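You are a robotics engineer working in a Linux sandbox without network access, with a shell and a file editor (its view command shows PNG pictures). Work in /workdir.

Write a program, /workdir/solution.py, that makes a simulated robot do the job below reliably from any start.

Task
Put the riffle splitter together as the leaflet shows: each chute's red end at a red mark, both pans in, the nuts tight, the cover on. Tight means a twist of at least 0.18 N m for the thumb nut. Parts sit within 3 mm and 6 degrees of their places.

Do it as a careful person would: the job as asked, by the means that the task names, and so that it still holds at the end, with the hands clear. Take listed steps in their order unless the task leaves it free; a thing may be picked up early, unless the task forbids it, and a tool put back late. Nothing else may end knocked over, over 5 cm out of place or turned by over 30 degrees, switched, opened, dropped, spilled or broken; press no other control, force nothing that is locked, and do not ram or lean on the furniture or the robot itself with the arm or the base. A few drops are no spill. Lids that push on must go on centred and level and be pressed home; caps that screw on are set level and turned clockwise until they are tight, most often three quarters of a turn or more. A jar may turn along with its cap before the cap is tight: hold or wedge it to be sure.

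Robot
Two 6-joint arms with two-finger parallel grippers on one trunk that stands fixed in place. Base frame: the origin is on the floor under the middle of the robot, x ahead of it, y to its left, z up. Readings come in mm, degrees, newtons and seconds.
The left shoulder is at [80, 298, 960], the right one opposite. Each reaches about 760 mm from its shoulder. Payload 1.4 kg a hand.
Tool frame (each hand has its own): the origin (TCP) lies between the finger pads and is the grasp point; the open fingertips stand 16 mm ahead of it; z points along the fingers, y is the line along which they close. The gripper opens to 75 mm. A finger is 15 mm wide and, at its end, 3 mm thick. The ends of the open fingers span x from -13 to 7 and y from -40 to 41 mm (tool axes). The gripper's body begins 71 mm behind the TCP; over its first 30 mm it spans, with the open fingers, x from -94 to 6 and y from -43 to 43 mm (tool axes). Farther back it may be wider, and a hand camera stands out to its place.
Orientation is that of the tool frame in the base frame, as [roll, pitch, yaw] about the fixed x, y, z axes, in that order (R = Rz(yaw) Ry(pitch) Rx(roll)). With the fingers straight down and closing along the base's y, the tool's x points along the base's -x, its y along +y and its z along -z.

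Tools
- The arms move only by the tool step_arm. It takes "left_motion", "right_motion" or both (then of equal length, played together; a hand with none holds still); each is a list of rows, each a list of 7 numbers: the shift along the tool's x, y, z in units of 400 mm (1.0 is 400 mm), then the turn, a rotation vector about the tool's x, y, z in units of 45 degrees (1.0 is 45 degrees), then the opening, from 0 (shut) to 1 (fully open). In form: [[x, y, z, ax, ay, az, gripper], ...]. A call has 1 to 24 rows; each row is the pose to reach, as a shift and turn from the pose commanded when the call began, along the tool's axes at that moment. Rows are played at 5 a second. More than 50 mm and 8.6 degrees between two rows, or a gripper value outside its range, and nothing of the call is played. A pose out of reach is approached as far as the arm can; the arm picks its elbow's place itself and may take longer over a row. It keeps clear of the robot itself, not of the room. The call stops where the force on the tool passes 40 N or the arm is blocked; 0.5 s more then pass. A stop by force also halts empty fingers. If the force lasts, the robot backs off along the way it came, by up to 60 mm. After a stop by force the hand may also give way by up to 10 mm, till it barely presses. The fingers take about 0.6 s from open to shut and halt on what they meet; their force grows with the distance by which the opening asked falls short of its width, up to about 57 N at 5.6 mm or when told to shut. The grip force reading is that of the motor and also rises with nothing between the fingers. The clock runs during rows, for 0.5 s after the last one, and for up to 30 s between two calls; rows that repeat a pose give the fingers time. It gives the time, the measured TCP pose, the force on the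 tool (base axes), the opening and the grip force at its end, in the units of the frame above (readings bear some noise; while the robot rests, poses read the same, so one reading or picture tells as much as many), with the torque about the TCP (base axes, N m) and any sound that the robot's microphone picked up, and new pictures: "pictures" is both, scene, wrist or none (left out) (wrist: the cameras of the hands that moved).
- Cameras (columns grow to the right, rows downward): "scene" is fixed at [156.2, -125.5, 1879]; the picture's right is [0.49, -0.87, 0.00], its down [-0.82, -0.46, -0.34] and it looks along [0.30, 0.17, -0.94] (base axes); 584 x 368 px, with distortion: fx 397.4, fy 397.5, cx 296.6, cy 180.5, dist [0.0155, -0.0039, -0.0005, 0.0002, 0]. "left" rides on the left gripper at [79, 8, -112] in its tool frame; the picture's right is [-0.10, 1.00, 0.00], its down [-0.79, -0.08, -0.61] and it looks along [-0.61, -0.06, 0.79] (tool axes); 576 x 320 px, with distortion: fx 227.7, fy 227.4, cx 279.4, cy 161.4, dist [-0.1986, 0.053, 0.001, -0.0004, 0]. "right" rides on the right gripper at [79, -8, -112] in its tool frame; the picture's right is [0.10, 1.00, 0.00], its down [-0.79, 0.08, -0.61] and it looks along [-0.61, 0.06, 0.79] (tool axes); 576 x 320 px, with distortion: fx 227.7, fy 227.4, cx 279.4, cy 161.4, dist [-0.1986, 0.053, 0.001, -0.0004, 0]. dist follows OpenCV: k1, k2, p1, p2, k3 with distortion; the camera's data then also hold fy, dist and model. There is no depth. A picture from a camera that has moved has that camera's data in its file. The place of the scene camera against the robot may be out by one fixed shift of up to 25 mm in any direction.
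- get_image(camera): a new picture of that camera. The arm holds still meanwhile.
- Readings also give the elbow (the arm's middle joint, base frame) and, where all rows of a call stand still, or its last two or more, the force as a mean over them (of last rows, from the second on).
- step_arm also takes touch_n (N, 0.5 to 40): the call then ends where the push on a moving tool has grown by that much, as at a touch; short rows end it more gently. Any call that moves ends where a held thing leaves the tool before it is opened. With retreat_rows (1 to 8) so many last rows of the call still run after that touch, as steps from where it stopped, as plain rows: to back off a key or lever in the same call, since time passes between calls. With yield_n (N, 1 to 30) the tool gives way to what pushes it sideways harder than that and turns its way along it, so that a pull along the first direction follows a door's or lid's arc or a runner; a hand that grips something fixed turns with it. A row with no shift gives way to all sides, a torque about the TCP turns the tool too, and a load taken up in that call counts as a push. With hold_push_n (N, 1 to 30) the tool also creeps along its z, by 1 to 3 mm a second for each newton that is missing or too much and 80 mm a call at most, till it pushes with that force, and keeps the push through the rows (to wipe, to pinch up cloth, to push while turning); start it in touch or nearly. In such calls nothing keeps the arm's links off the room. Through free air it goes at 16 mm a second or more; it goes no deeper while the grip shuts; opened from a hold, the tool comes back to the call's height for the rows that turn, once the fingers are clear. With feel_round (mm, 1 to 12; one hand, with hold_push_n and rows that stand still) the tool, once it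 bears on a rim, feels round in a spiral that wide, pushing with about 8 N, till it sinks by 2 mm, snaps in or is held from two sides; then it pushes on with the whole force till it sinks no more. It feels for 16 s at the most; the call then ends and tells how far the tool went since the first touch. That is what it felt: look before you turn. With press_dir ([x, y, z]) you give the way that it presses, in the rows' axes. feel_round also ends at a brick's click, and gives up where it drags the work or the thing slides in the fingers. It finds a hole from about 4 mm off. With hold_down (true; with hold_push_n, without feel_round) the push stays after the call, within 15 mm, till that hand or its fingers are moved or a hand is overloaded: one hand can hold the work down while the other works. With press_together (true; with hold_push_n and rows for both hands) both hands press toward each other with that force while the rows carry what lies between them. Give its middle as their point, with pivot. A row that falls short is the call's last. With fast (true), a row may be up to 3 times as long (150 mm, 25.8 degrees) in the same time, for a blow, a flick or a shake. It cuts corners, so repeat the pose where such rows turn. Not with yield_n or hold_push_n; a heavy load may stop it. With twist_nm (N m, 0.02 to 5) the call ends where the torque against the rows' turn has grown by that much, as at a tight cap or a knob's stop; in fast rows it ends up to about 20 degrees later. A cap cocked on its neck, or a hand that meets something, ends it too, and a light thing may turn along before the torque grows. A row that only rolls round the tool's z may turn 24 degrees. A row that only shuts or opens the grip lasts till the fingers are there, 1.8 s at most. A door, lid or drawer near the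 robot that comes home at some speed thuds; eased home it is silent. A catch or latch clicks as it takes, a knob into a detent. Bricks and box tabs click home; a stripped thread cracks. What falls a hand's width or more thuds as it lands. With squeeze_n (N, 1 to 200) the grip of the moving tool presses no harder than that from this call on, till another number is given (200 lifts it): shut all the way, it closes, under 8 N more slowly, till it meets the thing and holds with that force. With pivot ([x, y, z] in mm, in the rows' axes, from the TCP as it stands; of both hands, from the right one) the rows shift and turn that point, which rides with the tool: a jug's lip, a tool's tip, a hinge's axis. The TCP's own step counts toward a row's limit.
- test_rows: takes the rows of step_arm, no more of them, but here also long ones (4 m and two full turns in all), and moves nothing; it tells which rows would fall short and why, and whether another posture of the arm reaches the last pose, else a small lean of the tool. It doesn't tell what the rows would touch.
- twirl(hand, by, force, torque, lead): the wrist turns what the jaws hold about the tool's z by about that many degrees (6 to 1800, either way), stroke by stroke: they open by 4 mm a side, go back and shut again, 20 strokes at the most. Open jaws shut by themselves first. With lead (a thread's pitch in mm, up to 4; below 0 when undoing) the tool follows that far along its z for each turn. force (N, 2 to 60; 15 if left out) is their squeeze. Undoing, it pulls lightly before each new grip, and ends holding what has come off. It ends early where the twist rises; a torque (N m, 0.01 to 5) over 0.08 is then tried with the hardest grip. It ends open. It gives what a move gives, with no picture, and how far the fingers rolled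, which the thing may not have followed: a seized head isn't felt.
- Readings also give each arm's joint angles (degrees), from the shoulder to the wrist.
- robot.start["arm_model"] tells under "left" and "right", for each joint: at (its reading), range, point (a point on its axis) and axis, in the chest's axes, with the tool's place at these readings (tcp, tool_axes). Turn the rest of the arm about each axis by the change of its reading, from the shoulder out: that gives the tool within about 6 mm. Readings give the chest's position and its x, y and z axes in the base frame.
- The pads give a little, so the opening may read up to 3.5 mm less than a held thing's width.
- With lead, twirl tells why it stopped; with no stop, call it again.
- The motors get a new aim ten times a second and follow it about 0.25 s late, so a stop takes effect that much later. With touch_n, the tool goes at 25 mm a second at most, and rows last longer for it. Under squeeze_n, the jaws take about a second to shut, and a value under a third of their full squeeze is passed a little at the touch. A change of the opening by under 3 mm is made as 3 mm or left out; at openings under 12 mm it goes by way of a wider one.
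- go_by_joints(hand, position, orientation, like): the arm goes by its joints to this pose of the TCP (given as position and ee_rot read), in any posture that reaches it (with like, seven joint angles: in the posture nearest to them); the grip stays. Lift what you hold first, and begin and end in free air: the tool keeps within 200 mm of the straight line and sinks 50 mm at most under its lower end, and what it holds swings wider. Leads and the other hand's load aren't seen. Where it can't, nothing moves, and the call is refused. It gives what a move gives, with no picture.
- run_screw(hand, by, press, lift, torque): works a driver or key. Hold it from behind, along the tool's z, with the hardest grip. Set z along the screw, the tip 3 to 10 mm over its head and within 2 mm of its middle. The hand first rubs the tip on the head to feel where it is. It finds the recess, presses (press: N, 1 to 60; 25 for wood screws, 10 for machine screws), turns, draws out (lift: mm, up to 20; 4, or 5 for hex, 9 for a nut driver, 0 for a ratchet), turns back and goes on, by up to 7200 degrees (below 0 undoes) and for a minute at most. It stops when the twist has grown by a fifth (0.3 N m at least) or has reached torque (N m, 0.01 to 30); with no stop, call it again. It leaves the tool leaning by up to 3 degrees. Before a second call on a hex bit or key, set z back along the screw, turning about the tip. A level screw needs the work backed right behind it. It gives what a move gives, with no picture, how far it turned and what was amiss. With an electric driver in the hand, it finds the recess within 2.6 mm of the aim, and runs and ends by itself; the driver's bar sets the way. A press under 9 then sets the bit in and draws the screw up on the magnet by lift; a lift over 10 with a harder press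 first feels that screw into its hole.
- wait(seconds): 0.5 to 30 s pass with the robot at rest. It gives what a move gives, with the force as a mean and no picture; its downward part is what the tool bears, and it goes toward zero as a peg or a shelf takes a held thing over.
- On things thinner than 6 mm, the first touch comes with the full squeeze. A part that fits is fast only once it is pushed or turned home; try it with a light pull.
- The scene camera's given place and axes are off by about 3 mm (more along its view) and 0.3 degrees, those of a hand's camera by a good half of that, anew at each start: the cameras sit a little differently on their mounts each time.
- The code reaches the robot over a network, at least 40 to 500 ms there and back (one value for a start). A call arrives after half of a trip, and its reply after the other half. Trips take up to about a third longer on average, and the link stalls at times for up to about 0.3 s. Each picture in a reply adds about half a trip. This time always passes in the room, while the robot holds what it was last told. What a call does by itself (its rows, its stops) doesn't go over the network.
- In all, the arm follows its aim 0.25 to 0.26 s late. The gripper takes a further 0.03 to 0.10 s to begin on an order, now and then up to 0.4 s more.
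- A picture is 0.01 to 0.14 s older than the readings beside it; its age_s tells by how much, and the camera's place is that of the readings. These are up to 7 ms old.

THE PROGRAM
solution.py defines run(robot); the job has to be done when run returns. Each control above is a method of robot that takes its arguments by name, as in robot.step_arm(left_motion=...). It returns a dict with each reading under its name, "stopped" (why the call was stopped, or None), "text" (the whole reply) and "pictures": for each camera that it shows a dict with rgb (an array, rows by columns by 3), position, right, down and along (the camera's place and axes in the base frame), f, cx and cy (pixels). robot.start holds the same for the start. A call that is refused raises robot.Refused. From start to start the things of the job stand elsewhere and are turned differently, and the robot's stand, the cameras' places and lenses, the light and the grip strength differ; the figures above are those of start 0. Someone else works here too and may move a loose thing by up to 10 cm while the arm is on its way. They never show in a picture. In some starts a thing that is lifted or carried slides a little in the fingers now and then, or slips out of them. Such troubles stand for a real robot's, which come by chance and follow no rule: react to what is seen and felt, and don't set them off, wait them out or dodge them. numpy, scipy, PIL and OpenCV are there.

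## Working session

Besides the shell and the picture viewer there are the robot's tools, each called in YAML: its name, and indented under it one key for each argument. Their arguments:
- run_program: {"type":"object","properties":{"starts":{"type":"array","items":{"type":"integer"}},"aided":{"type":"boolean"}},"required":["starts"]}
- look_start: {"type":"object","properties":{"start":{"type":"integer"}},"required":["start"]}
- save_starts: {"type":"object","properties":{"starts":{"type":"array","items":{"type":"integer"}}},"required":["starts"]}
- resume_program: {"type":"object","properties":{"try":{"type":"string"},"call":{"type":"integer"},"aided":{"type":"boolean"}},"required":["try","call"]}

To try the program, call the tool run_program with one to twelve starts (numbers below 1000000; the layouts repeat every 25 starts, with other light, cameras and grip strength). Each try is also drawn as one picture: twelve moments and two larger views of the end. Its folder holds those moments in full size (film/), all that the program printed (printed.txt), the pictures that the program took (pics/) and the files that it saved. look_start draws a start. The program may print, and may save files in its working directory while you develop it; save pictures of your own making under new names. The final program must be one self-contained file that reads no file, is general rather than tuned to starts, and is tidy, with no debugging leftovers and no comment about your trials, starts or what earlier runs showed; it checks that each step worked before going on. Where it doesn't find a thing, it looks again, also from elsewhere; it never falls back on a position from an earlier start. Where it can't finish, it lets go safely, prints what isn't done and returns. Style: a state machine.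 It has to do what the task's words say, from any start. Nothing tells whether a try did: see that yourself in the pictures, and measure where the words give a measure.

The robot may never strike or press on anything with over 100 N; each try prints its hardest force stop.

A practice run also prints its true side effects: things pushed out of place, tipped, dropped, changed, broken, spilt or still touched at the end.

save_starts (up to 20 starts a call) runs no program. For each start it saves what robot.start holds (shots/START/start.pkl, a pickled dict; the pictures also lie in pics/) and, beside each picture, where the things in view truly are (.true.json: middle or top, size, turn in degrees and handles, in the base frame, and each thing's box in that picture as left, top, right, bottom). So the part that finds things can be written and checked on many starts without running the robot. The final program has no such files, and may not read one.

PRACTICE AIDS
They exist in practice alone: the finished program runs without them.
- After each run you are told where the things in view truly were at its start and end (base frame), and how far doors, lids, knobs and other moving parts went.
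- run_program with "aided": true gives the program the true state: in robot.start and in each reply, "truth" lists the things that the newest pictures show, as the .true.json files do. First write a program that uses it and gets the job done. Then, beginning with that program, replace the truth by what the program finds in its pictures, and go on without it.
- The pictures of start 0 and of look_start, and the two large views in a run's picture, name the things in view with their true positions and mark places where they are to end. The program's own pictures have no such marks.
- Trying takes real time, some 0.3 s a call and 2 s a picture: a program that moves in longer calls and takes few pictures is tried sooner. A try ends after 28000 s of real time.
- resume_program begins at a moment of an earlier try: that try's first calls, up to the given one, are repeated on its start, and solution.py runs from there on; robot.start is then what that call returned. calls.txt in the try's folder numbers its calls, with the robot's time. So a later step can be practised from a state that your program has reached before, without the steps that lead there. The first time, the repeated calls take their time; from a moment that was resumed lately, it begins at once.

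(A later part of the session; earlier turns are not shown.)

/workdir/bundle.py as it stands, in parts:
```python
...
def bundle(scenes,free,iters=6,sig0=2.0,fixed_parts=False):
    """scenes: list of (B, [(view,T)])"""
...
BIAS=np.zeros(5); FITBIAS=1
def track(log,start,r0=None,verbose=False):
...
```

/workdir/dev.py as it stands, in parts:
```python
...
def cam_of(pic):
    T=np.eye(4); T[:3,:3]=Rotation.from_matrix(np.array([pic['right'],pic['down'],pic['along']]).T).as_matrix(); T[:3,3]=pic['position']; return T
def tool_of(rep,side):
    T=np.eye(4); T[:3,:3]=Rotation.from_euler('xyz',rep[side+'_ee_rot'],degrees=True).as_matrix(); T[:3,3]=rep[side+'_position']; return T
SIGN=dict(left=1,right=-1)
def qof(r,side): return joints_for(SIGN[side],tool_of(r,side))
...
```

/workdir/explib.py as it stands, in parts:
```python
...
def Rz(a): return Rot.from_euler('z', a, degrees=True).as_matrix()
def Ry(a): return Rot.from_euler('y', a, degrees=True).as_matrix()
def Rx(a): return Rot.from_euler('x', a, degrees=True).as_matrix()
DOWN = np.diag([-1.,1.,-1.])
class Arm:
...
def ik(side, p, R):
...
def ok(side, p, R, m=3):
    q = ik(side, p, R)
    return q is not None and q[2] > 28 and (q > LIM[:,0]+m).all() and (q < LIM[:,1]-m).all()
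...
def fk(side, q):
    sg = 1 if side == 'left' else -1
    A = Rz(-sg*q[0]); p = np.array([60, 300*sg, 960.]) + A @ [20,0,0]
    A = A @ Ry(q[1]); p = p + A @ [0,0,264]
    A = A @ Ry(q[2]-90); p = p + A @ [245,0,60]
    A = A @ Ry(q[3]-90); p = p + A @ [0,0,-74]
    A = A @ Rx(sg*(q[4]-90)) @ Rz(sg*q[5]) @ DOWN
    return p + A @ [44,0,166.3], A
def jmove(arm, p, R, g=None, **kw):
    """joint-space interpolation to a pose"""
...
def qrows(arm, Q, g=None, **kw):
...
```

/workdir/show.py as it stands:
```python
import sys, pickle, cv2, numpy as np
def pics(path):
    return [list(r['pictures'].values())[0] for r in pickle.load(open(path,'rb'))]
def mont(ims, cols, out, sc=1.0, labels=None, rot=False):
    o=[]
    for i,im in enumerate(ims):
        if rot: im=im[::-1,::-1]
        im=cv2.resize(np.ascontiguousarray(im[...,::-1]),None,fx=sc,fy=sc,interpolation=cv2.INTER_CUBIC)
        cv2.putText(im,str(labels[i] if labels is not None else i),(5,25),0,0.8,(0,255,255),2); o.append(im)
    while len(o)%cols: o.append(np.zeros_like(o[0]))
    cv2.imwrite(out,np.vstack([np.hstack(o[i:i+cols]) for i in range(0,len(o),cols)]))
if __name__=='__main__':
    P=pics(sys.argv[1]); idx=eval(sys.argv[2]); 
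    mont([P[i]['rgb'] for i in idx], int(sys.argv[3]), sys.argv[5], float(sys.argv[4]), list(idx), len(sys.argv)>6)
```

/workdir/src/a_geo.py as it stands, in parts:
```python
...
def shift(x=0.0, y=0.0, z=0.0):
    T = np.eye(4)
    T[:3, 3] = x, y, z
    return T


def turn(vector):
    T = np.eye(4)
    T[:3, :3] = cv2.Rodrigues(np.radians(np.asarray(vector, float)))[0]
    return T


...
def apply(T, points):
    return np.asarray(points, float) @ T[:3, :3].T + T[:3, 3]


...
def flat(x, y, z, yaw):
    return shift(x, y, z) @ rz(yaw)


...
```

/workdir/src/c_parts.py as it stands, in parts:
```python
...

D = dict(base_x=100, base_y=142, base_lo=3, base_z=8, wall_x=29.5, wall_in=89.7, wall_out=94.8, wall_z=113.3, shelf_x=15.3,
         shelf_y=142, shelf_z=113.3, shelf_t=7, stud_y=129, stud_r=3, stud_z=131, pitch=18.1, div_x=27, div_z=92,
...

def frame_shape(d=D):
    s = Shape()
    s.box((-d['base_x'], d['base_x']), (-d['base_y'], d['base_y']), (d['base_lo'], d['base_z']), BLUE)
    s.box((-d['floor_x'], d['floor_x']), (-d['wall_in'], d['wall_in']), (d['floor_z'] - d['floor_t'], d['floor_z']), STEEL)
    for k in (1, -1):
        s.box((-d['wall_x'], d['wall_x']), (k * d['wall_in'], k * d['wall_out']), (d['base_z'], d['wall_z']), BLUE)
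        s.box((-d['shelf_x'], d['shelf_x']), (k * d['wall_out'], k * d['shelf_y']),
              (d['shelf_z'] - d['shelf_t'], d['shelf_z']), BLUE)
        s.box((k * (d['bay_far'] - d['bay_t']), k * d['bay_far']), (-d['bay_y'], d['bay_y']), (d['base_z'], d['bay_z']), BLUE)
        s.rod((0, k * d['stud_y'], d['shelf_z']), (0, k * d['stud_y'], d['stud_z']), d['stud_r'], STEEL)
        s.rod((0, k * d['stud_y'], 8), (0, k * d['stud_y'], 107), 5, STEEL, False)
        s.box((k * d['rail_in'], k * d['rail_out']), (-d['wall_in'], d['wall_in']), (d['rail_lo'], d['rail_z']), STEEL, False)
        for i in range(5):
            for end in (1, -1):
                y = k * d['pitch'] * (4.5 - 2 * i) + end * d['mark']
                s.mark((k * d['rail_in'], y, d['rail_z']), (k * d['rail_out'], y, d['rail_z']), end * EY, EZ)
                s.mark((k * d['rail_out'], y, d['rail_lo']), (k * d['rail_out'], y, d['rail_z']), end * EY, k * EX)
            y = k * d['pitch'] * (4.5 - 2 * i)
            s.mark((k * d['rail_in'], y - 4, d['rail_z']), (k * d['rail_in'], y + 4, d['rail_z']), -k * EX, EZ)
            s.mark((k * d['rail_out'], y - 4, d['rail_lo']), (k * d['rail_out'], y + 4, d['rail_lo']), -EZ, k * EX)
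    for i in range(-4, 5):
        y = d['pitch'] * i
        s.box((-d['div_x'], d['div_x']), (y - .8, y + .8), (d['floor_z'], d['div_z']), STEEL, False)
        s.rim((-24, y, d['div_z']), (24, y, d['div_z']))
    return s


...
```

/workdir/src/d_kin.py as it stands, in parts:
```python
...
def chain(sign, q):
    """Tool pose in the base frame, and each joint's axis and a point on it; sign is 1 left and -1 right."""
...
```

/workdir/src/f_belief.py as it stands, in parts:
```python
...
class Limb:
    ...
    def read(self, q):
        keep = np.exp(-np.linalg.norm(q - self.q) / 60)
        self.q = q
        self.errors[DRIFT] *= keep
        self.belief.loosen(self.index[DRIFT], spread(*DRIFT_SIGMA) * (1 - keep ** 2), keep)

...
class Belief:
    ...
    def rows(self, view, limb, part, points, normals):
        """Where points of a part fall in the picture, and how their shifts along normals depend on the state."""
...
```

View /workdir/tmp/a.png

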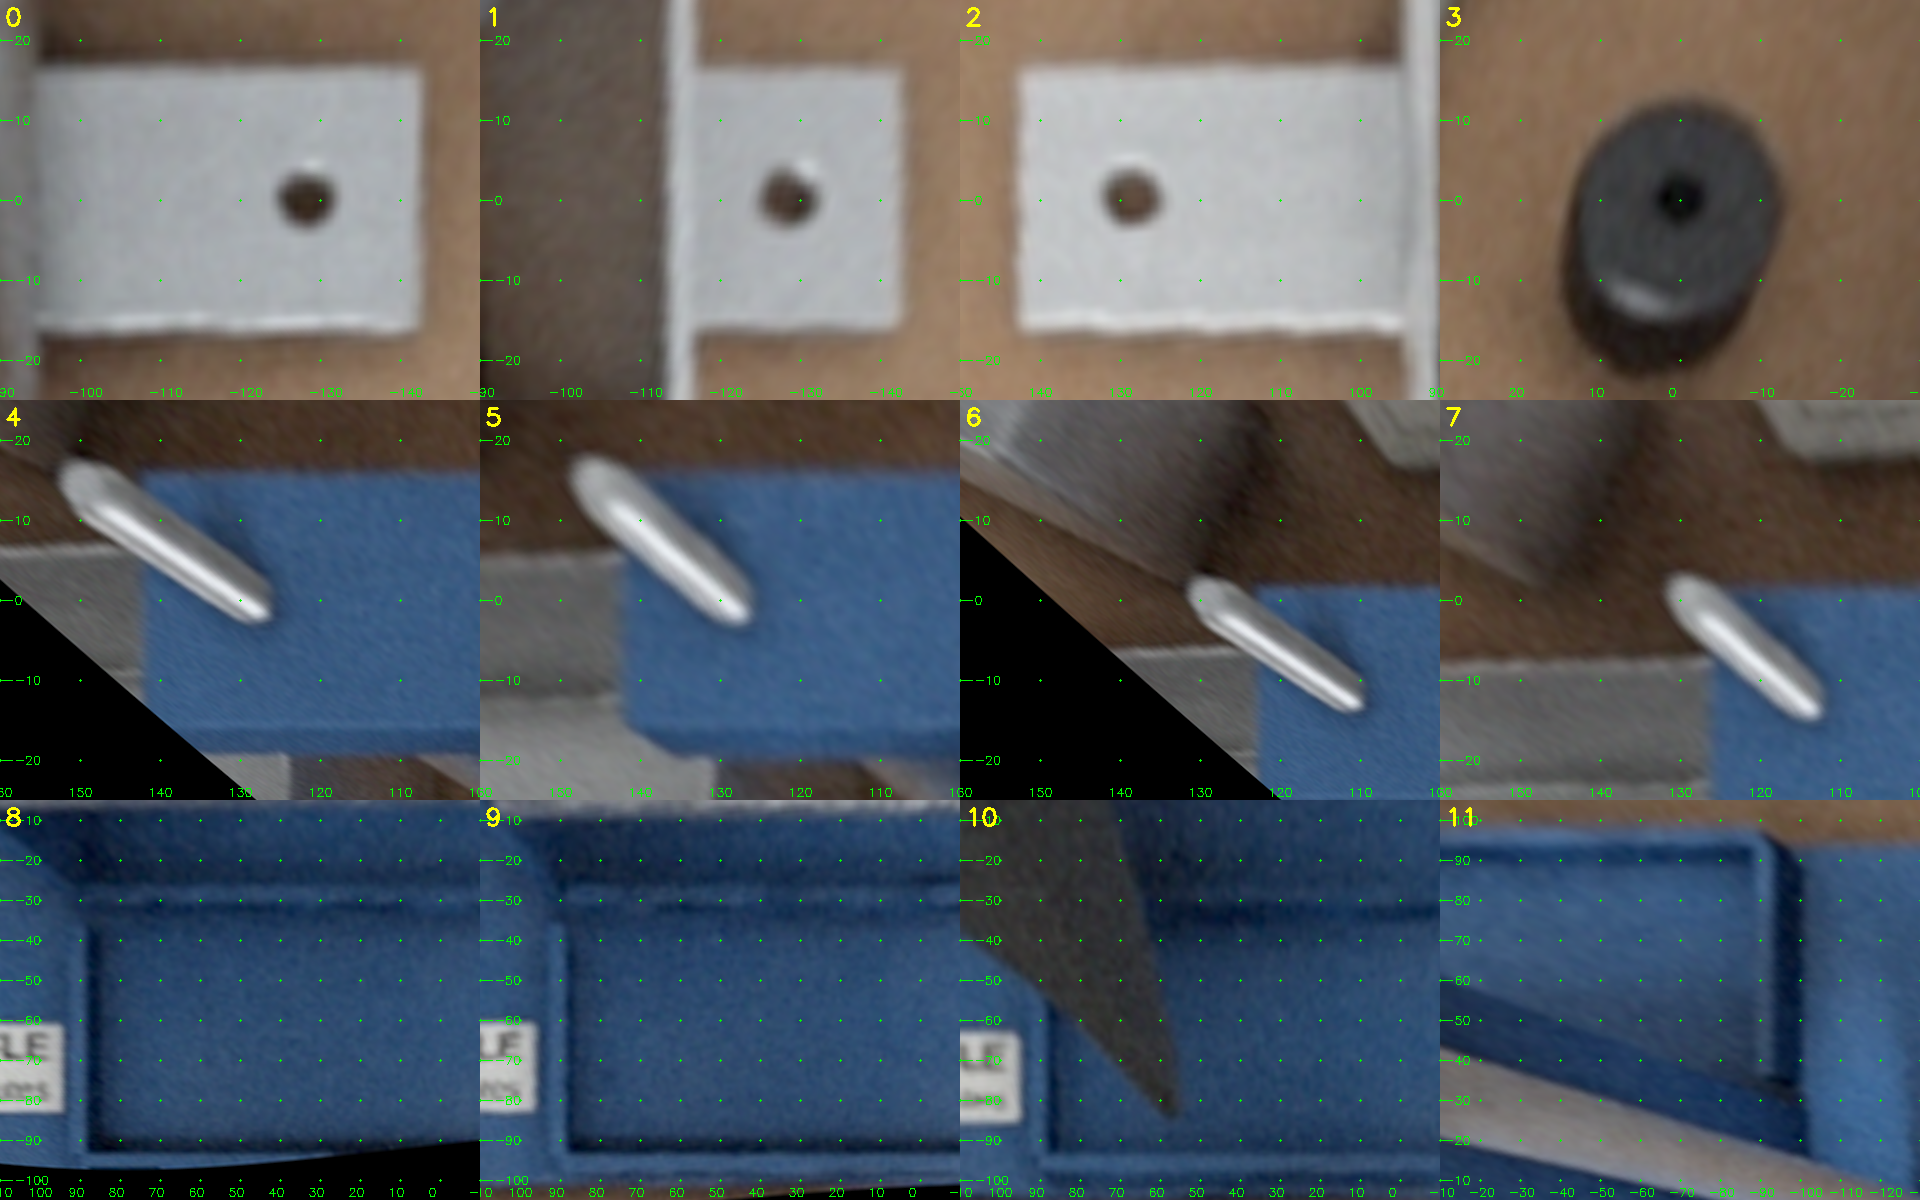

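```bash
cd /workdir; cat > solution.py <<'E'
import sys, os
sys.path.insert(0, '/workdir')
from explib import *
def run(robot):
    rng = np.random.default_rng(int(robot.start['left_position'][0]*10))
    log = [dict(robot.start)]
    for side, sg in (('left', 1), ('right', -1)):
        A = Arm(robot, side); home = A.cp.copy(), A.cR.copy()
        def rec(rep):
            rep['side'] = side; rep['qc'] = ik(side, A.cp, A.cR); log.append(rep)
        p = np.array([330, sg*90, 990.]); rec(jmove(A, p, Rz(-sg*25) @ Ry(-5) @ DOWN, pictures='wrist'))
        n = 0
        while n < 22:
            p = np.array([rng.uniform(340, 570), sg*rng.uniform(-90, 300), rng.uniform(915, 970)])
            R = Rz(rng.uniform(-80, 80)) @ Ry(-rng.uniform(-5, 40)) @ Rx(rng.normal(0, 6)) @ DOWN
            if not ok(side, p, R, 6): continue
            c = p + R @ [79, 0, -112]; look = R @ [-.45, 0, .89]; d = np.array([520, -30, 800]) - c
            if look @ d / np.linalg.norm(d) < .8: continue
            q0, q1 = ik(side, A.cp, A.cR), ik(side, p, R)
            path = [fk(side, q0+(q1-q0)*t) for t in np.linspace(0, 1, 12)]
            if min(a[2] for a, b in path) < 905 or max((a+b@[-94, y, -55])[0] for a, b in path for y in (-65, 65)) > 640: continue
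            n += 1
            rec(jmove(A, p, R, pictures='wrist'))
            if n % 2 == 0:
                s = np.sign(q1-q0) * rng.choice([-1, 1], 6)
                rec(qrows(A, [q1+s*2.2, q1+s*2.2, q1+s, q1, q1], pictures='wrist'))
        jmove(A, *home)
    pickle.dump(log, open('log.pkl', 'wb'))
E
```

```text
(no output)
```

run_program:
  starts: [25,27,28]

```text
start 25: the program ran to its end; ended at 141 s after 70 calls; force stops 0; side effects: none; picture: runs/008_start25/film.png
truly, at the start (base frame, mm): splitter frame middle [513.0, 34.0, 805.0], turned -92.0 degrees; chute middle [364.0, 160.0, 765.0], turned 175.0 degrees; chute middle [380.0, 222.0, 765.0], turned 85.0 degrees; chute middle [379.0, 289.0, 765.0], turned 72.0 degrees; chute middle [384.0, 345.0, 765.0], turned -109.0 degrees; chute middle [411.0, 417.0, 765.0], turned 94.0 degrees; chute middle [481.0, 234.0, 765.0], turned -176.0 degrees; chute middle [478.0, 283.0, 765.0], turned 90.0 degrees; chute middle [454.0, 326.0, 765.0], turned -119.0 degrees; chute middle [475.0, 378.0, 765.0], turned -83.0 degrees; chute middle [457.0, 470.0, 765.0], turned 115.0 degrees; catch pan middle [551.0, 309.0, 761.0], turned -91.0 degrees; catch pan middle [698.0, 376.0, 761.0], turned -119.0 degrees; hopper middle [422.0, -292.0, 763.0], turned 91.0 degrees; dust cover middle [564.0, -236.0, 756.0], turned -91.0 degrees; thumb nut middle [672.0, -215.0, 748.0], turned 116.0 degrees
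truly, at the end (base frame, mm): splitter frame middle [513.0, 34.0, 805.0], turned -92.0 degrees; chute middle [364.0, 160.0, 765.0], turned 175.0 degrees; chute middle [380.0, 222.0, 765.0], turned 85.0 degrees; chute middle [379.0, 289.0, 765.0], turned 72.0 degrees; chute middle [384.0, 345.0, 765.0], turned -109.0 degrees; chute middle [411.0, 417.0, 765.0], turned 94.0 degrees; chute middle [481.0, 234.0, 765.0], turned -176.0 degrees; chute middle [478.0, 283.0, 765.0], turned 90.0 degrees; chute middle [454.0, 326.0, 765.0], turned -119.0 degrees; chute middle [475.0, 378.0, 765.0], turned -83.0 degrees; chute middle [457.0, 470.0, 765.0], turned 115.0 degrees; catch pan middle [551.0, 309.0, 761.0], turned -91.0 degrees; catch pan middle [698.0, 376.0, 761.0], turned -119.0 degrees; hopper middle [422.0, -292.0, 763.0], turned 91.0 degrees; dust cover middle [564.0, -236.0, 756.0], turned -91.0 degrees; thumb nut middle [672.0, -215.0, 748.0], turned 116.0 degrees
left hand out of reach, approached as far as the arm can row 4 (row 4: the arm would meet the other arm; short by 11.0 mm and 2.0 degrees)
left hand out of reach, approached as far as the arm can row 9 (row 9: the arm would meet the other arm; short by 2.0 mm and 5.0 degrees)
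left hand out of reach, approached as far as the arm can row 1 (row 1: the arm would meet the other arm; short by 8.0 mm and 8.0 degrees)
left hand out of reach, approached as far as the arm can row 1 (row 1: the arm would meet the other arm; short by 6.0 mm and 7.0 degrees)
left hand out of reach, approached as far as the arm can row 4 (row 4: the arm would meet the other arm; short by 18.0 mm and 2.0 degrees)
left hand out of reach, approached as far as the arm can row 1 (row 1: the arm would meet the other arm; short by 34.0 mm and 6.0 degrees)

start 27: the program ran to its end; ended at 140 s after 70 calls; force stops 0; side effects: none; picture: runs/008_start27/film.png
truly, at the start (base frame, mm): splitter frame middle [494.0, -77.0, 805.0], turned -81.0 degrees; chute middle [400.0, 132.0, 765.0], turned -88.0 degrees; chute middle [386.0, 167.0, 765.0], turned 93.0 degrees; chute middle [384.0, 257.0, 765.0], turned 49.0 degrees; chute middle [347.0, 341.0, 765.0], turned -130.0 degrees; chute middle [422.0, 417.0, 765.0], turned 127.0 degrees; chute middle [470.0, 135.0, 765.0], turned -101.0 degrees; chute middle [405.0, 207.0, 765.0], turned 80.0 degrees; chute middle [456.0, 288.0, 765.0], turned -68.0 degrees; chute middle [416.0, 345.0, 765.0], turned -75.0 degrees; chute middle [493.0, 366.0, 765.0], turned 4.0 degrees; catch pan middle [559.0, 249.0, 761.0], turned -90.0 degrees; catch pan middle [701.0, 272.0, 761.0], turned 106.0 degrees; hopper middle [403.0, -433.0, 763.0], turned -96.0 degrees; dust cover middle [554.0, -412.0, 756.0], turned -89.0 degrees; thumb nut middle [657.0, -338.0, 748.0], turned -28.0 degrees
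truly, at the end (base frame, mm): splitter frame middle [494.0, -77.0, 805.0], turned -81.0 degrees; chute middle [400.0, 132.0, 765.0], turned -88.0 degrees; chute middle [386.0, 167.0, 765.0], turned 93.0 degrees; chute middle [384.0, 257.0, 765.0], turned 49.0 degrees; chute middle [347.0, 341.0, 765.0], turned -130.0 degrees; chute middle [422.0, 417.0, 765.0], turned 127.0 degrees; chute middle [470.0, 135.0, 765.0], turned -101.0 degrees; chute middle [405.0, 207.0, 765.0], turned 80.0 degrees; chute middle [456.0, 288.0, 765.0], turned -68.0 degrees; chute middle [416.0, 345.0, 765.0], turned -75.0 degrees; chute middle [493.0, 366.0, 765.0], turned 4.0 degrees; catch pan middle [559.0, 249.0, 761.0], turned -90.0 degrees; catch pan middle [701.0, 272.0, 761.0], turned 106.0 degrees; hopper middle [403.0, -433.0, 763.0], turned -96.0 degrees; dust cover middle [554.0, -412.0, 756.0], turned -89.0 degrees; thumb nut middle [657.0, -338.0, 748.0], turned -28.0 degrees
left hand out of reach, approached as far as the arm can row 5 (row 5: the arm would meet the other arm; short by 13.0 mm and 1.0 degrees)
left hand out of reach, approached as far as the arm can row 8 (row 8: the arm would meet the other arm; short by 14.0 mm and 3.0 degrees)
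left hand out of reach, approached as far as the arm can row 7 (row 7: joint 4 at its end (1 is at the shoulder); short by 5.0 mm and 4.0 degrees)

start 28: the program crashed; ended at 113 s after 57 calls; force stops 0; side effects: none; picture: runs/008_start28/film.png
truly, at the start (base frame, mm): splitter frame middle [503.0, -73.0, 805.0], turned -97.0 degrees; chute middle [376.0, 134.0, 765.0], turned -79.0 degrees; chute middle [370.0, 173.0, 765.0], turned 95.0 degrees; chute middle [399.0, 223.0, 765.0], turned 104.0 degrees; chute middle [381.0, 265.0, 765.0], turned -82.0 degrees; chute middle [404.0, 368.0, 765.0], turned 112.0 degrees; chute middle [457.0, 116.0, 765.0], turned 109.0 degrees; chute middle [477.0, 163.0, 765.0], turned 108.0 degrees; chute middle [479.0, 215.0, 765.0], turned -88.0 degrees; chute middle [454.0, 310.0, 765.0], turned 65.0 degrees; chute middle [496.0, 410.0, 765.0], turned -3.0 degrees; catch pan middle [572.0, 243.0, 761.0], turned -87.0 degrees; catch pan middle [696.0, 269.0, 761.0], turned -101.0 degrees; hopper middle [428.0, -439.0, 763.0], turned -88.0 degrees; dust cover middle [543.0, -370.0, 756.0], turned -90.0 degrees; thumb nut middle [624.0, -267.0, 748.0], turned 179.0 degrees
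truly, at the end (base frame, mm): splitter frame middle [503.0, -73.0, 805.0], turned -97.0 degrees; chute middle [376.0, 134.0, 765.0], turned -79.0 degrees; chute middle [370.0, 173.0, 765.0], turned 95.0 degrees; chute middle [399.0, 223.0, 765.0], turned 104.0 degrees; chute middle [381.0, 265.0, 765.0], turned -82.0 degrees; chute middle [404.0, 368.0, 765.0], turned 112.0 degrees; chute middle [457.0, 116.0, 765.0], turned 109.0 degrees; chute middle [477.0, 163.0, 765.0], turned 108.0 degrees; chute middle [479.0, 215.0, 765.0], turned -88.0 degrees; chute middle [454.0, 310.0, 765.0], turned 65.0 degrees; chute middle [496.0, 410.0, 765.0], turned -3.0 degrees; catch pan middle [572.0, 243.0, 761.0], turned -87.0 degrees; catch pan middle [696.0, 269.0, 761.0], turned -101.0 degrees; hopper middle [428.0, -439.0, 763.0], turned -88.0 degrees; dust cover middle [543.0, -370.0, 756.0], turned -90.0 degrees; thumb nut middle [624.0, -267.0, 748.0], turned 179.0 degrees
Traceback (most recent call last):
  File "solution.py", line 26, in run
    rec(qrows(A, [q1+s*2.2, q1+s*2.2, q1+s, q1, q1], pictures='wrist'))
        ~~~~~^^^^^^^^^^^^^^^^^^^^^^^^^^^^^^^^^^^^^^^^^^^^^^^^^^^^^^^^^
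  File "/workdir/explib.py", line 102, in qrows
    rep = arm.r.step_arm(**{arm.side+'_motion': rows}, **kw)
Refused: row 1 steps farther than a row can; nothing moved
```

```bash
ls /workdir/runs
```

```text
003_start20
004_start0
005_start0
006_start0
006_start1
006_start2
007_start0
008_start25
008_start27
008_start28
```

```bash
cd /workdir; python3 - <<'E'
s=open('/workdir/src/c_parts.py').read()
a=s.index("D = dict("); b=s.index("def frame_shape")
s=s[:a]+"""D = dict(base_x=100, base_y=142, base_lo=6.6, base_z=7.4, wall_x=29.3, wall_in=89.2, wall_out=94.4, wall_z=113.3, shelf_x=15.9,
         shelf_y=142.3, shelf_z=113.3, shelf_t=7, stud_y=128.3, stud_r=3.3, stud_z=131, pitch=18.03, div_x=27, div_z=92,
         floor_z=62, floor_x=31, floor_t=1, rail_in=27, rail_out=29.1, rail_lo=86.2, rail_z=92.5, mark=5.8,
         bay_far=97, bay_near=33, bay_y=92, bay_z=15.5, bay_t=3,
         chute_x=25.9, chute_y=7.3, chute_z=50, chute_rim=6.45, chute_end=25.1, red_in=18.5, red_out=25.8, red_y=5.75,
         pan_x=29, pan_y=86.4, pan_z=42, pan_bx=26.5, pan_by=85.8,
         hop_x=45.1, hop_y=93.2, hop_z=46, hop_bx=26.3, hop_by=94, hop_band=37.5, ear_x=15.5, ear_y=142, ear_z=3.5, hole=128.4,
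         cov_x=47, cov_y=95, cov_z=9.5, cov_t=.5, knob_r=12.4, knob_lo=20.4, knob_z=33, nut_r=13, nut_z=16, nut_lo=6)


"""+s[b:]
open('/workdir/src/c_parts.py','w').write(s)
E
cat > t5.py <<'E'
exec(open('bundle.py').read())
BIAS[:]=[.17,.65,-.48,0,0]
st=int(sys.argv[1])
L=pickle.load(open(f'runs/008_start{st}/log.pkl','rb'))
B,shots,meta=track(L[1:],st%25,L[0],verbose=True)
bundle([(B,shots)],[],4,1.5)
pickle.dump(([T for v,T in shots],[p.pose for p in B.parts],[(m[0],m[2],m[3]) for m in meta]),open(f'tmp/cal{st}.pkl','wb'))
E
python3 t5.py 25 > tmp/g1.txt & python3 t5.py 27 > tmp/g2.txt; wait; awk 'NR%4==1' tmp/g1.txt;  awk 'NR%4==1' tmp/g2.txt
```

```text
left 781 0.64 744.3 [-0.83 -0.64  0.37  0.65 -2.08  2.77 -0.03 -0.05  0.03  0.05 -0.16  0.22]
left 742 0.73 742.9 [-1.13 -0.71  0.73  0.58 -2.22  2.45 -0.28  0.04  0.05 -0.15 -0.2  -0.29]
left 528 0.74 742.9 [-1.22 -0.57  0.44  0.71 -2.34  2.41 -0.01  0.21 -0.35  0.05 -0.02 -0.25]
left 497 0.74 742.8 [-1.31 -0.43  0.13  0.95 -2.63  2.53 -0.29  0.08 -0.18 -0.08 -0.52  0.03]
left 497 0.67 742.3 [-1.32 -0.31  0.11  0.89 -2.52  2.58 -0.03 -0.06 -0.06  0.2   0.13  0.15]
left 753 0.69 741.0 [-1.32 -0.24  0.33  0.62 -2.54  2.56 -0.1  -0.29  0.39 -0.08  0.28 -0.22]
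left 621 0.68 740.2 [-1.32 -0.19  0.47  0.5  -2.59  2.55  0.05 -0.25  0.52 -0.    0.08 -0.26]
left 453 0.71 740.6 [-1.35 -0.2   0.43  0.52 -2.55  2.59 -0.14  0.26 -0.02 -0.37  0.27  0.2 ]
left 433 0.7 739.9 [-1.38 -0.15  0.52  0.4  -2.57  2.58 -0.06  0.2  -0.54  0.03  0.02  0.03]
right 528 0.78 740.3 [-1.01  0.78 -0.55  1.21 -1.09 -1.16 -0.15  0.09  0.13 -0.05  0.11 -0.42]
right 433 0.76 741.1 [-1.02  0.87 -0.85  1.46 -1.01 -1.05 -0.07  0.07 -0.16  0.09  0.07  0.23]
right 669 0.76 741.2 [-1.09  0.88 -0.79  1.46 -1.1  -1.18 -0.12 -0.06  0.26 -0.06 -0.23 -0.23]
right 512 0.76 740.9 [-1.    0.9  -0.87  1.57 -1.2  -1.12  0.11 -0.07 -0.13  0.22 -0.52 -0.1 ]
right 302 0.94 741.0 [-1.03  0.91 -0.85  1.52 -1.18 -1.15  0.01  0.12  0.06 -0.37 -0.27 -0.16]
right 402 0.76 741.1 [-1.04  0.8  -0.75  1.52 -1.25 -1.14  0.15 -0.32  0.02  0.07 -0.1   0.34]
right 685 0.7 740.9 [-1.02  0.86 -0.75  1.46 -1.24 -1.12  0.13  0.28 -0.47  0.07  0.27 -0.  ]
right 549 0.83 740.8 [-0.99  0.87 -0.7   1.41 -1.24 -1.09  0.18  0.07  0.24 -0.4  -0.34  0.12]
0 30800 mad 0.449 inl 0.816 [ 0.17  0.65 -0.48  0.    0.  ]

left 698 0.71 729.1 [-0.56  2.3   0.09  0.71  1.02 -0.84 -0.02  0.18  0.01  0.06  0.08 -0.07]
left 629 0.71 732.4 [-0.13  2.37 -0.78  1.54  1.19 -0.56  0.06  0.2   0.48 -0.47  0.14  0.09]
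left 388 0.81 732.4 [-0.02  2.26 -0.9   1.69  1.08 -0.39  0.09 -0.37 -0.21  0.07 -0.1   0.6 ]
left 621 0.7 732.5 [ 0.1   2.23 -0.8   1.65  1.02 -0.35  0.22 -0.14 -0.    0.08 -0.12  0.17]
left 597 0.74 732.3 [-0.03  2.05 -0.4   1.44  1.02 -0.66 -0.21  0.02  0.11 -0.43  0.23 -1.25]
left 516 0.67 732.2 [-0.03  2.05 -0.31  1.36  0.96 -0.55  0.01  0.22  0.2  -0.4  -0.07  0.32]
left 300 0.85 733.4 [-0.06  1.99 -0.61  1.76  0.96 -0.64 -0.15  0.39 -0.58  0.61  0.02  0.1 ]
left 436 0.14 734.7 [ 0.05  2.03 -1.04  2.15  0.93 -0.67  0.68 -0.12  0.08  0.09  0.13 -1.12]
left 606 0.7 734.4 [ 0.01  2.1  -1.15  2.22  0.94 -0.57  0.28 -0.35 -0.26  0.4  -0.16  0.57]
right 466 0.77 735.2 [-0.44 -0.13  1.21 -1.02 -0.95  1.87  0.02  0.17 -0.08 -0.15 -0.    0.16]
right 704 0.75 735.9 [-0.3  -0.1   1.08 -0.81 -0.73  1.88  0.07  0.15 -0.22  0.09 -0.02  0.12]
right 252 0.84 736.8 [-0.37  0.02  0.65 -0.4  -0.72  1.87 -0.14 -0.07 -0.15  0.23 -0.14 -0.15]
right 410 0.79 737.1 [-0.47  0.05  0.57 -0.31 -0.73  1.78 -0.42  0.12 -0.13 -0.02 -0.1  -0.29]
right 521 0.73 736.8 [-0.43 -0.06  0.82 -0.47 -0.75  1.75  0.31 -0.46  0.51 -0.13  0.22 -0.24]
right 671 0.76 737.2 [-0.46 -0.06  0.8  -0.47 -0.78  1.76 -0.23 -0.18  0.06 -0.19 -0.29  0.06]
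right 254 0.82 737.1 [-0.46 -0.04  0.81 -0.48 -0.77  1.77  0.01 -0.06 -0.1  -0.12 -0.16  0.18]
right 632 0.72 737.2 [-0.47 -0.04  0.82 -0.48 -0.73  1.79  0.12 -0.01  0.15 -0.16  0.34  0.1 ]
0 28403 mad 0.49 inl 0.817 [ 0.17  0.65 -0.48  0.    0.  ]
```

```bash
cd /workdir; cat > t6.py <<'E'
exec(open('dev.py').read())
from scipy.optimize import least_squares
def gravity(sg,q):
    T,ax,pt=chain(sg,q)
    ms=[(1.3,(pt[1]+pt[2])/2,1),(.9,(pt[2]+pt[3])/2,2),(.4,pt[3],2),(.4,pt[4],3),(.9,apply(T,[-35,0,-100]),5)]
    return np.array([sum(m*9.81e-3*np.cross(c-pt[j],-EZ)@ax[j] for m,c,k in ms if k>=j) for j in range(6)])
for st in (25,27):
    L=pickle.load(open(f'runs/008_start{st}/log.pkl','rb')); Ts,Ps,meta=pickle.load(open(f'tmp/cal{st}.pkl','rb'))
    for side in SIGN:
        sg=SIGN[side]; M=inv(tool_of(L[0],side))@cam_of(L[0]['pictures'][side]); rows=[]; qp=qof(L[0],side)
        for r,T,m in zip(L[1:],Ts,meta):
            if m[0]!=side: continue
            q=qof(r,side)
            if m[2]/m[1]>.6 and m[1]>300: rows.append((q,shift(z=740)@T,np.clip((r['qc']-q)/[.3,1,.7,.6,.5,.5],-1,1),gravity(sg,q)))
        def res(x,use):
            out=[]
            for q,T,s,g in rows:
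                C=flat(x[18+6],x[19+6],x[20+6],0)@chain(sg,q+x[:6]+use[0]*x[6:12]*s+use[1]*x[12:18]*g)[0]@M@shift(*x[18:21])@turn(x[21:24])
                d=gap(np.eye(4),inv(C)@T); P=inv(C)@T; e=apply(P,[0,0,200])-[0,0,200]
                out+=[*e,*(d[3:]*3)]
            return np.r_[out,x[6:18]*.3,x[18:21]*.5,x[21:24]*3,x[24:]*.3]
        for use in ((0,0),(1,0),(0,1),(1,1)):
            f=least_squares(res,np.zeros(27),args=(use,),loss='soft_l1'); x=f.x; e=f.fun[:6*len(rows)].reshape(-1,6)
            print(st,side,len(rows),use,'rms',np.sqrt((e**2).mean(0))/[1,1,1,3,3,3],'off',x[:6],'\n      play',x[6:12],'grav',x[12:18],'mount',x[18:24],x[24:])
E
python3 t6.py
```

```text
25 left 34 (0, 0) rms [1.11 1.34 0.71 0.24 0.16 0.29] off [-0.97 -0.36  0.86  0.42 -2.72  3.02] 
      play [-0. -0. -0.  0. -0. -0.] grav [ 0.  0.  0. -0.  0.  0.] mount [-2.4   0.52 -2.35 -0.38 -0.04  0.09] [ 3.29  3.98 -1.18]
25 left 34 (1, 0) rms [1.03 1.21 0.67 0.23 0.17 0.27] off [-0.95 -0.14  0.65  0.53 -2.59  2.96] 
      play [ 0.   -0.14 -0.05 -0.12 -0.13  0.11] grav [ 0. -0. -0. -0.  0.  0.] mount [-2.2   0.28 -1.76 -0.36 -0.04  0.08] [ 2.56  4.15 -0.61]
25 left 34 (0, 1) rms [0.86 1.31 0.63 0.24 0.18 0.28] off [-0.97  0.12 -1.37  0.55 -2.73  3.03] 
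      play [-0.  0.  0. -0.  0. -0.] grav [ 0.   -0.02  0.31  0.25 -0.9   1.12] mount [-2.48 -0.66 -0.8  -0.35 -0.01  0.11] [1.38 4.78 0.08]
25 left 34 (1, 1) rms [0.88 1.19 0.63 0.23 0.18 0.27] off [-0.92  0.18 -0.94  0.57 -2.61  3.  ] 
      play [-0.   -0.11 -0.04 -0.05 -0.11  0.11] grav [ 0.   -0.02  0.23  0.22 -0.8   1.13] mount [-2.36 -0.41 -0.9  -0.33 -0.03  0.1 ] [ 1.36  4.89 -0.11]
25 right 34 (0, 0) rms [1.16 1.33 0.75 0.18 0.25 0.17] off [-0.46 -0.03  0.5   1.37 -1.35 -0.59] 
      play [ 0. -0. -0.  0. -0.  0.] grav [ 0. -0. -0.  0.  0.  0.] mount [ 1.06  0.65 -0.34 -0.21  0.1   0.  ] [ 7.21 -2.56 -1.96]
25 right 34 (1, 0) rms [0.68 1.28 0.52 0.19 0.16 0.2 ] off [-0.49  0.16  0.46  1.23 -1.33 -0.62] 
      play [-0.22 -0.01 -0.01  0.03 -0.11 -0.07] grav [0. 0. 0. 0. 0. 0.] mount [ 0.96  0.63  0.16 -0.25  0.11  0.02] [ 6.2  -3.05 -0.71]
25 right 34 (0, 1) rms [1.1  1.24 0.75 0.18 0.23 0.16] off [-0.41 -1.14  2.73  1.59 -1.36 -0.55] 
      play [ 0.  0. -0.  0. -0.  0.] grav [-0.    0.07 -0.39  0.61  0.55  0.42] mount [ 0.97 -0.34  0.02 -0.24  0.06 -0.02] [ 9.09 -1.83 -3.79]
25 right 34 (1, 1) rms [0.64 1.2  0.53 0.17 0.15 0.2 ] off [-0.45 -0.73  1.28  1.45 -1.37 -0.59] 
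      play [-0.2  -0.06 -0.    0.01 -0.11 -0.07] grav [-0.    0.07 -0.16  0.46  0.45  0.29] mount [ 1.03 -0.37  0.76 -0.29  0.06 -0.02] [ 7.23 -2.84 -1.76]
27 left 30 (0, 0) rms [1.3  1.13 0.96 0.35 0.26 0.29] off [-0.05  0.39 -0.23  3.33  0.56 -0.31] 
      play [ 0. -0.  0.  0. -0.  0.] grav [ 0.  0. -0.  0. -0.  0.] mount [-1.49  2.13 -1.2   0.09  0.22  0.33] [11.35 -0.56 -2.87]
27 left 30 (1, 0) rms [1.25 1.06 0.89 0.34 0.22 0.29] off [-0.01  0.36 -0.19  3.34  0.69 -0.32] 
      play [-0.13 -0.02 -0.09 -0.06 -0.15 -0.12] grav [-0. -0. -0.  0.  0.  0.] mount [-1.04  1.98 -1.05  0.03  0.21  0.27] [11.03 -1.27 -2.83]
27 left 30 (0, 1) rms [1.36 1.01 0.89 0.31 0.25 0.29] off [-0.13  0.96 -3.72  3.47  0.57 -0.43] 
      play [-0.  0.  0. -0. -0. -0.] grav [ 0.   -0.02  0.54  0.1   0.87  0.21] mount [-0.99  1.04  0.4  -0.02  0.22  0.28] [ 9.18 -0.82 -0.95]
27 left 30 (1, 1) rms [1.26 0.91 0.85 0.31 0.21 0.29] off [-0.09  0.9  -3.45  3.46  0.7  -0.45] 
      play [-0.13 -0.01 -0.07 -0.07 -0.16 -0.13] grav [-0.   -0.02  0.5   0.19  0.72  0.39] mount [-0.53  0.76  0.55 -0.06  0.22  0.22] [ 9.04 -1.61 -0.9 ]
27 right 30 (0, 0) rms [1.1  0.8  0.85 0.17 0.25 0.22] off [-0.52  0.2   0.14 -0.07 -0.94  1.81] 
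      play [-0.  0.  0.  0.  0. -0.] grav [-0. -0.  0.  0. -0. -0.] mount [ 1.41  1.73 -1.04 -0.25  0.02 -0.08] [-1.22 -2.09  0.14]
27 right 30 (1, 0) rms [0.69 0.67 0.59 0.15 0.16 0.2 ] off [-0.55  0.12  0.27 -0.07 -0.92  1.82] 
      play [-0.19 -0.08 -0.04 -0.07 -0.08 -0.18] grav [ 0.  0. -0.  0.  0. -0.] mount [ 1.73  1.87 -0.75 -0.29  0.04 -0.07] [-0.74 -2.39  0.08]
27 right 30 (0, 1) rms [1.1  0.83 0.7  0.14 0.24 0.23] off [-0.5  -0.55 -1.36  0.11 -0.94  1.83] 
      play [ 0. -0.  0.  0. -0.  0.] grav [-0.    0.05  0.27 -0.03 -0.37  1.17] mount [ 1.36  1.45 -0.39 -0.15  0.02 -0.08] [-0.87 -1.84 -0.75]
27 right 30 (1, 1) rms [0.73 0.65 0.43 0.11 0.15 0.2 ] off [-0.52 -0.76 -1.06  0.18 -0.9   1.84] 
      play [-0.18 -0.08 -0.04 -0.03 -0.09 -0.17] grav [-0.    0.06  0.24 -0.04 -0.1   0.25] mount [ 1.54  1.78 -0.31 -0.2   0.03 -0.07] [ 0.01 -1.85 -1.44]
```

```bash
cd /workdir; cat > t7.py <<'E'
exec(open('dev.py').read())
exec(open('t6.py').read().split('for st in')[0].split('\n',1)[1])
for st in (25,27):
    L=pickle.load(open(f'runs/008_start{st}/log.pkl','rb'))
    for side in SIGN:
        R=[r for r in L[1:] if r['side']==side]; rows=[]
        for a,b in zip(R,R[1:]):
            if any('reach' in k for k in list(a)+list(b)): continue
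            dq=b['qc']-a['qc']
            if abs(dq).max()<1: continue
            rows.append((dq,b['qc']-qof(b,side),gravity(SIGN[side],qof(b,side))))
        dq,e,g=map(np.array,zip(*rows))
        print(st,side,len(dq))
        for j in range(6):
            s=''
            for sg in (1,-1):
                m=dq[:,j]*sg>3.5
                if m.sum()>1: s+=f'  {sg:+d}: n={m.sum():2d} {e[m,j].mean():+.2f} sd {e[m,j].std():.2f} '+str(np.sort(e[m,j]))[:70].ljust(70)
            print('  J',j+1,s)
E
python3 t7.py
```

```text
25 left 16
  J 1   +1: n= 7 +12.72 sd 1.78 [10.59 11.04 12.18 12.27 12.46 14.44 16.09]                             -1: n= 8 +13.91 sd 1.88 [11.88 12.05 12.13 12.98 13.48 16.06 16.22 16.44]                     
  J 2   +1: n= 7 +13.84 sd 2.44 [ 8.85 12.46 13.39 14.16 15.48 16.05 16.51]                             -1: n= 8 +10.44 sd 1.66 [ 8.12  8.99  9.13  9.65 10.96 11.05 12.31 13.3 ]                     
  J 3   +1: n= 7 -16.02 sd 3.63 [-22.77 -18.9  -16.34 -16.06 -14.34 -12.5  -11.23]                      -1: n= 7 -21.70 sd 4.97 [-28.03 -27.38 -24.59 -21.23 -19.66 -17.87 -13.13]                    
  J 4   +1: n= 6 +4.50 sd 4.16 [-1.96  1.71  3.57  4.64  8.31 10.72]                                   -1: n= 6 +1.42 sd 1.92 [-1.04 -0.62  0.65  2.04  3.71  3.8 ]                                 
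  J 5   +1: n= 7 +2.48 sd 0.93 [1.5  1.88 1.97 2.01 2.21 3.59 4.18]                                    -1: n= 8 +1.27 sd 0.81 [0.28 0.38 0.53 0.66 2.   2.06 2.09 2.15]                             
  J 6   +1: n= 8 +5.08 sd 1.78 [3.24 3.37 3.56 3.94 5.29 5.77 7.17 8.33]                               -1: n= 6 +4.76 sd 1.80 [2.21 3.2  4.52 4.59 6.89 7.18]                                       
25 right 22
  J 1   +1: n= 8 +0.00 sd 0.12 [-0.22 -0.13 -0.03 -0.01  0.06  0.08  0.11  0.16]                       -1: n= 9 -0.19 sd 0.18 [-0.44 -0.41 -0.35 -0.31 -0.16 -0.14 -0.04 -0.    0.1 ]               
  J 2   +1: n=11 +1.13 sd 0.38 [0.39 0.73 0.89 0.9  1.   1.1  1.25 1.38 1.41 1.59 1.76]                -1: n= 9 -1.33 sd 0.30 [-1.89 -1.65 -1.47 -1.4  -1.39 -1.12 -1.09 -0.98 -0.95]               
  J 3   +1: n= 8 +0.82 sd 0.33 [0.28 0.39 0.67 0.72 1.1  1.11 1.13 1.16]                               -1: n= 8 -1.09 sd 0.40 [-1.59 -1.57 -1.51 -1.17 -0.9  -0.82 -0.69 -0.5 ]                     
  J 4   +1: n= 7 +0.66 sd 0.21 [0.37 0.43 0.63 0.68 0.7  0.85 1.01]                                    -1: n=11 -0.72 sd 0.30 [-1.21 -1.05 -0.92 -0.87 -0.8  -0.68 -0.68 -0.68 -0.63 -0.22 -0.19]   
  J 5   +1: n=10 +0.64 sd 0.16 [0.35 0.45 0.5  0.55 0.63 0.7  0.77 0.79 0.83 0.84]                     -1: n=10 -0.69 sd 0.07 [-0.78 -0.77 -0.75 -0.73 -0.73 -0.67 -0.65 -0.62 -0.59 -0.57]         
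  J 6   +1: n= 9 +0.57 sd 0.18 [0.21 0.43 0.45 0.54 0.59 0.65 0.67 0.78 0.82]                          -1: n=13 -0.56 sd 0.14 [-0.83 -0.81 -0.72 -0.59 -0.53 -0.52 -0.51 -0.49 -0.46 -0.46 -0.45 -0.
27 left 17
  J 1   +1: n= 7 +4.77 sd 5.48 [-0.07 -0.03  0.04  0.55  8.96 10.73 13.18]                             -1: n= 8 +4.43 sd 4.39 [-0.02  0.11  0.23  0.91  6.71  7.17  8.26 12.08]                     
  J 2   +1: n= 7 -0.28 sd 3.98 [-9.76 -0.08  0.76  0.82  1.4   1.59  3.28]                             -1: n= 7 -3.61 sd 3.88 [-11.8   -6.43  -3.25  -1.72  -1.28  -0.91   0.12]                    
  J 3   +1: n= 7 +1.81 sd 2.47 [-0.38 -0.07  0.35  0.46  1.05  5.23  6.06]                             -1: n= 7 +7.45 sd 13.47 [-2.03 -1.91 -1.02 -0.2   2.   20.02 35.29]                           
  J 4   +1: n= 7 -2.91 sd 6.87 [-19.55  -2.09  -0.87  -0.25   0.52   0.66   1.2 ]                      -1: n=10 -3.34 sd 5.77 [-17.55  -8.94  -6.9   -1.15  -0.79  -0.35  -0.27  -0.01   0.09   2.47
  J 5   +1: n= 5 +0.81 sd 0.45 [0.37 0.54 0.6  0.9  1.65]                                              -1: n= 7 +2.16 sd 3.55 [-0.51 -0.43 -0.43 -0.42  1.63  7.2   8.08]                           
  J 6   +1: n= 6 +4.38 sd 7.89 [ 0.5   0.83  0.88  0.9   1.14 22.01]                                   -1: n=10 +9.99 sd 8.95 [-0.47 -0.45 -0.32 -0.22 11.1  15.17 15.31 18.08 18.12 23.6 ]         
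27 right 22
  J 1   +1: n= 9 -0.13 sd 0.19 [-0.45 -0.35 -0.23 -0.14 -0.12 -0.11 -0.03  0.02  0.24]                 -1: n=11 -0.11 sd 0.37 [-0.86 -0.38 -0.35 -0.31 -0.19 -0.07 -0.01  0.03  0.09  0.26  0.62]   
  J 2   +1: n= 9 +1.02 sd 0.34 [0.36 0.71 0.81 0.93 1.   1.18 1.39 1.4  1.43]                          -1: n= 9 -1.25 sd 0.48 [-1.83 -1.74 -1.66 -1.43 -1.38 -1.21 -1.05 -0.53 -0.41]               
  J 3   +1: n= 9 +0.61 sd 0.38 [0.1  0.2  0.37 0.38 0.55 0.67 0.82 1.2  1.2 ]                          -1: n=10 -0.66 sd 0.70 [-1.44 -1.44 -1.11 -1.03 -0.96 -0.66 -0.55 -0.32 -0.05  1.02]         
  J 4   +1: n= 9 +0.31 sd 0.50 [-0.77 -0.09  0.14  0.24  0.35  0.53  0.53  0.83  1.01]                 -1: n= 9 -0.80 sd 0.37 [-1.39 -1.16 -1.01 -0.95 -0.83 -0.63 -0.61 -0.53 -0.06]               
  J 5   +1: n=11 +0.50 sd 0.22 [-0.08  0.35  0.4   0.49  0.49  0.53  0.55  0.61  0.69  0.71  0.72]     -1: n= 9 -0.77 sd 0.14 [-1.   -0.91 -0.87 -0.79 -0.78 -0.77 -0.63 -0.6  -0.54]               
  J 6   +1: n= 9 +0.42 sd 0.17 [0.11 0.29 0.32 0.36 0.4  0.49 0.55 0.56 0.73]                          -1: n=12 -0.59 sd 0.24 [-1.02 -0.83 -0.78 -0.71 -0.67 -0.64 -0.61 -0.59 -0.55 -0.32 -0.25 -0.
```

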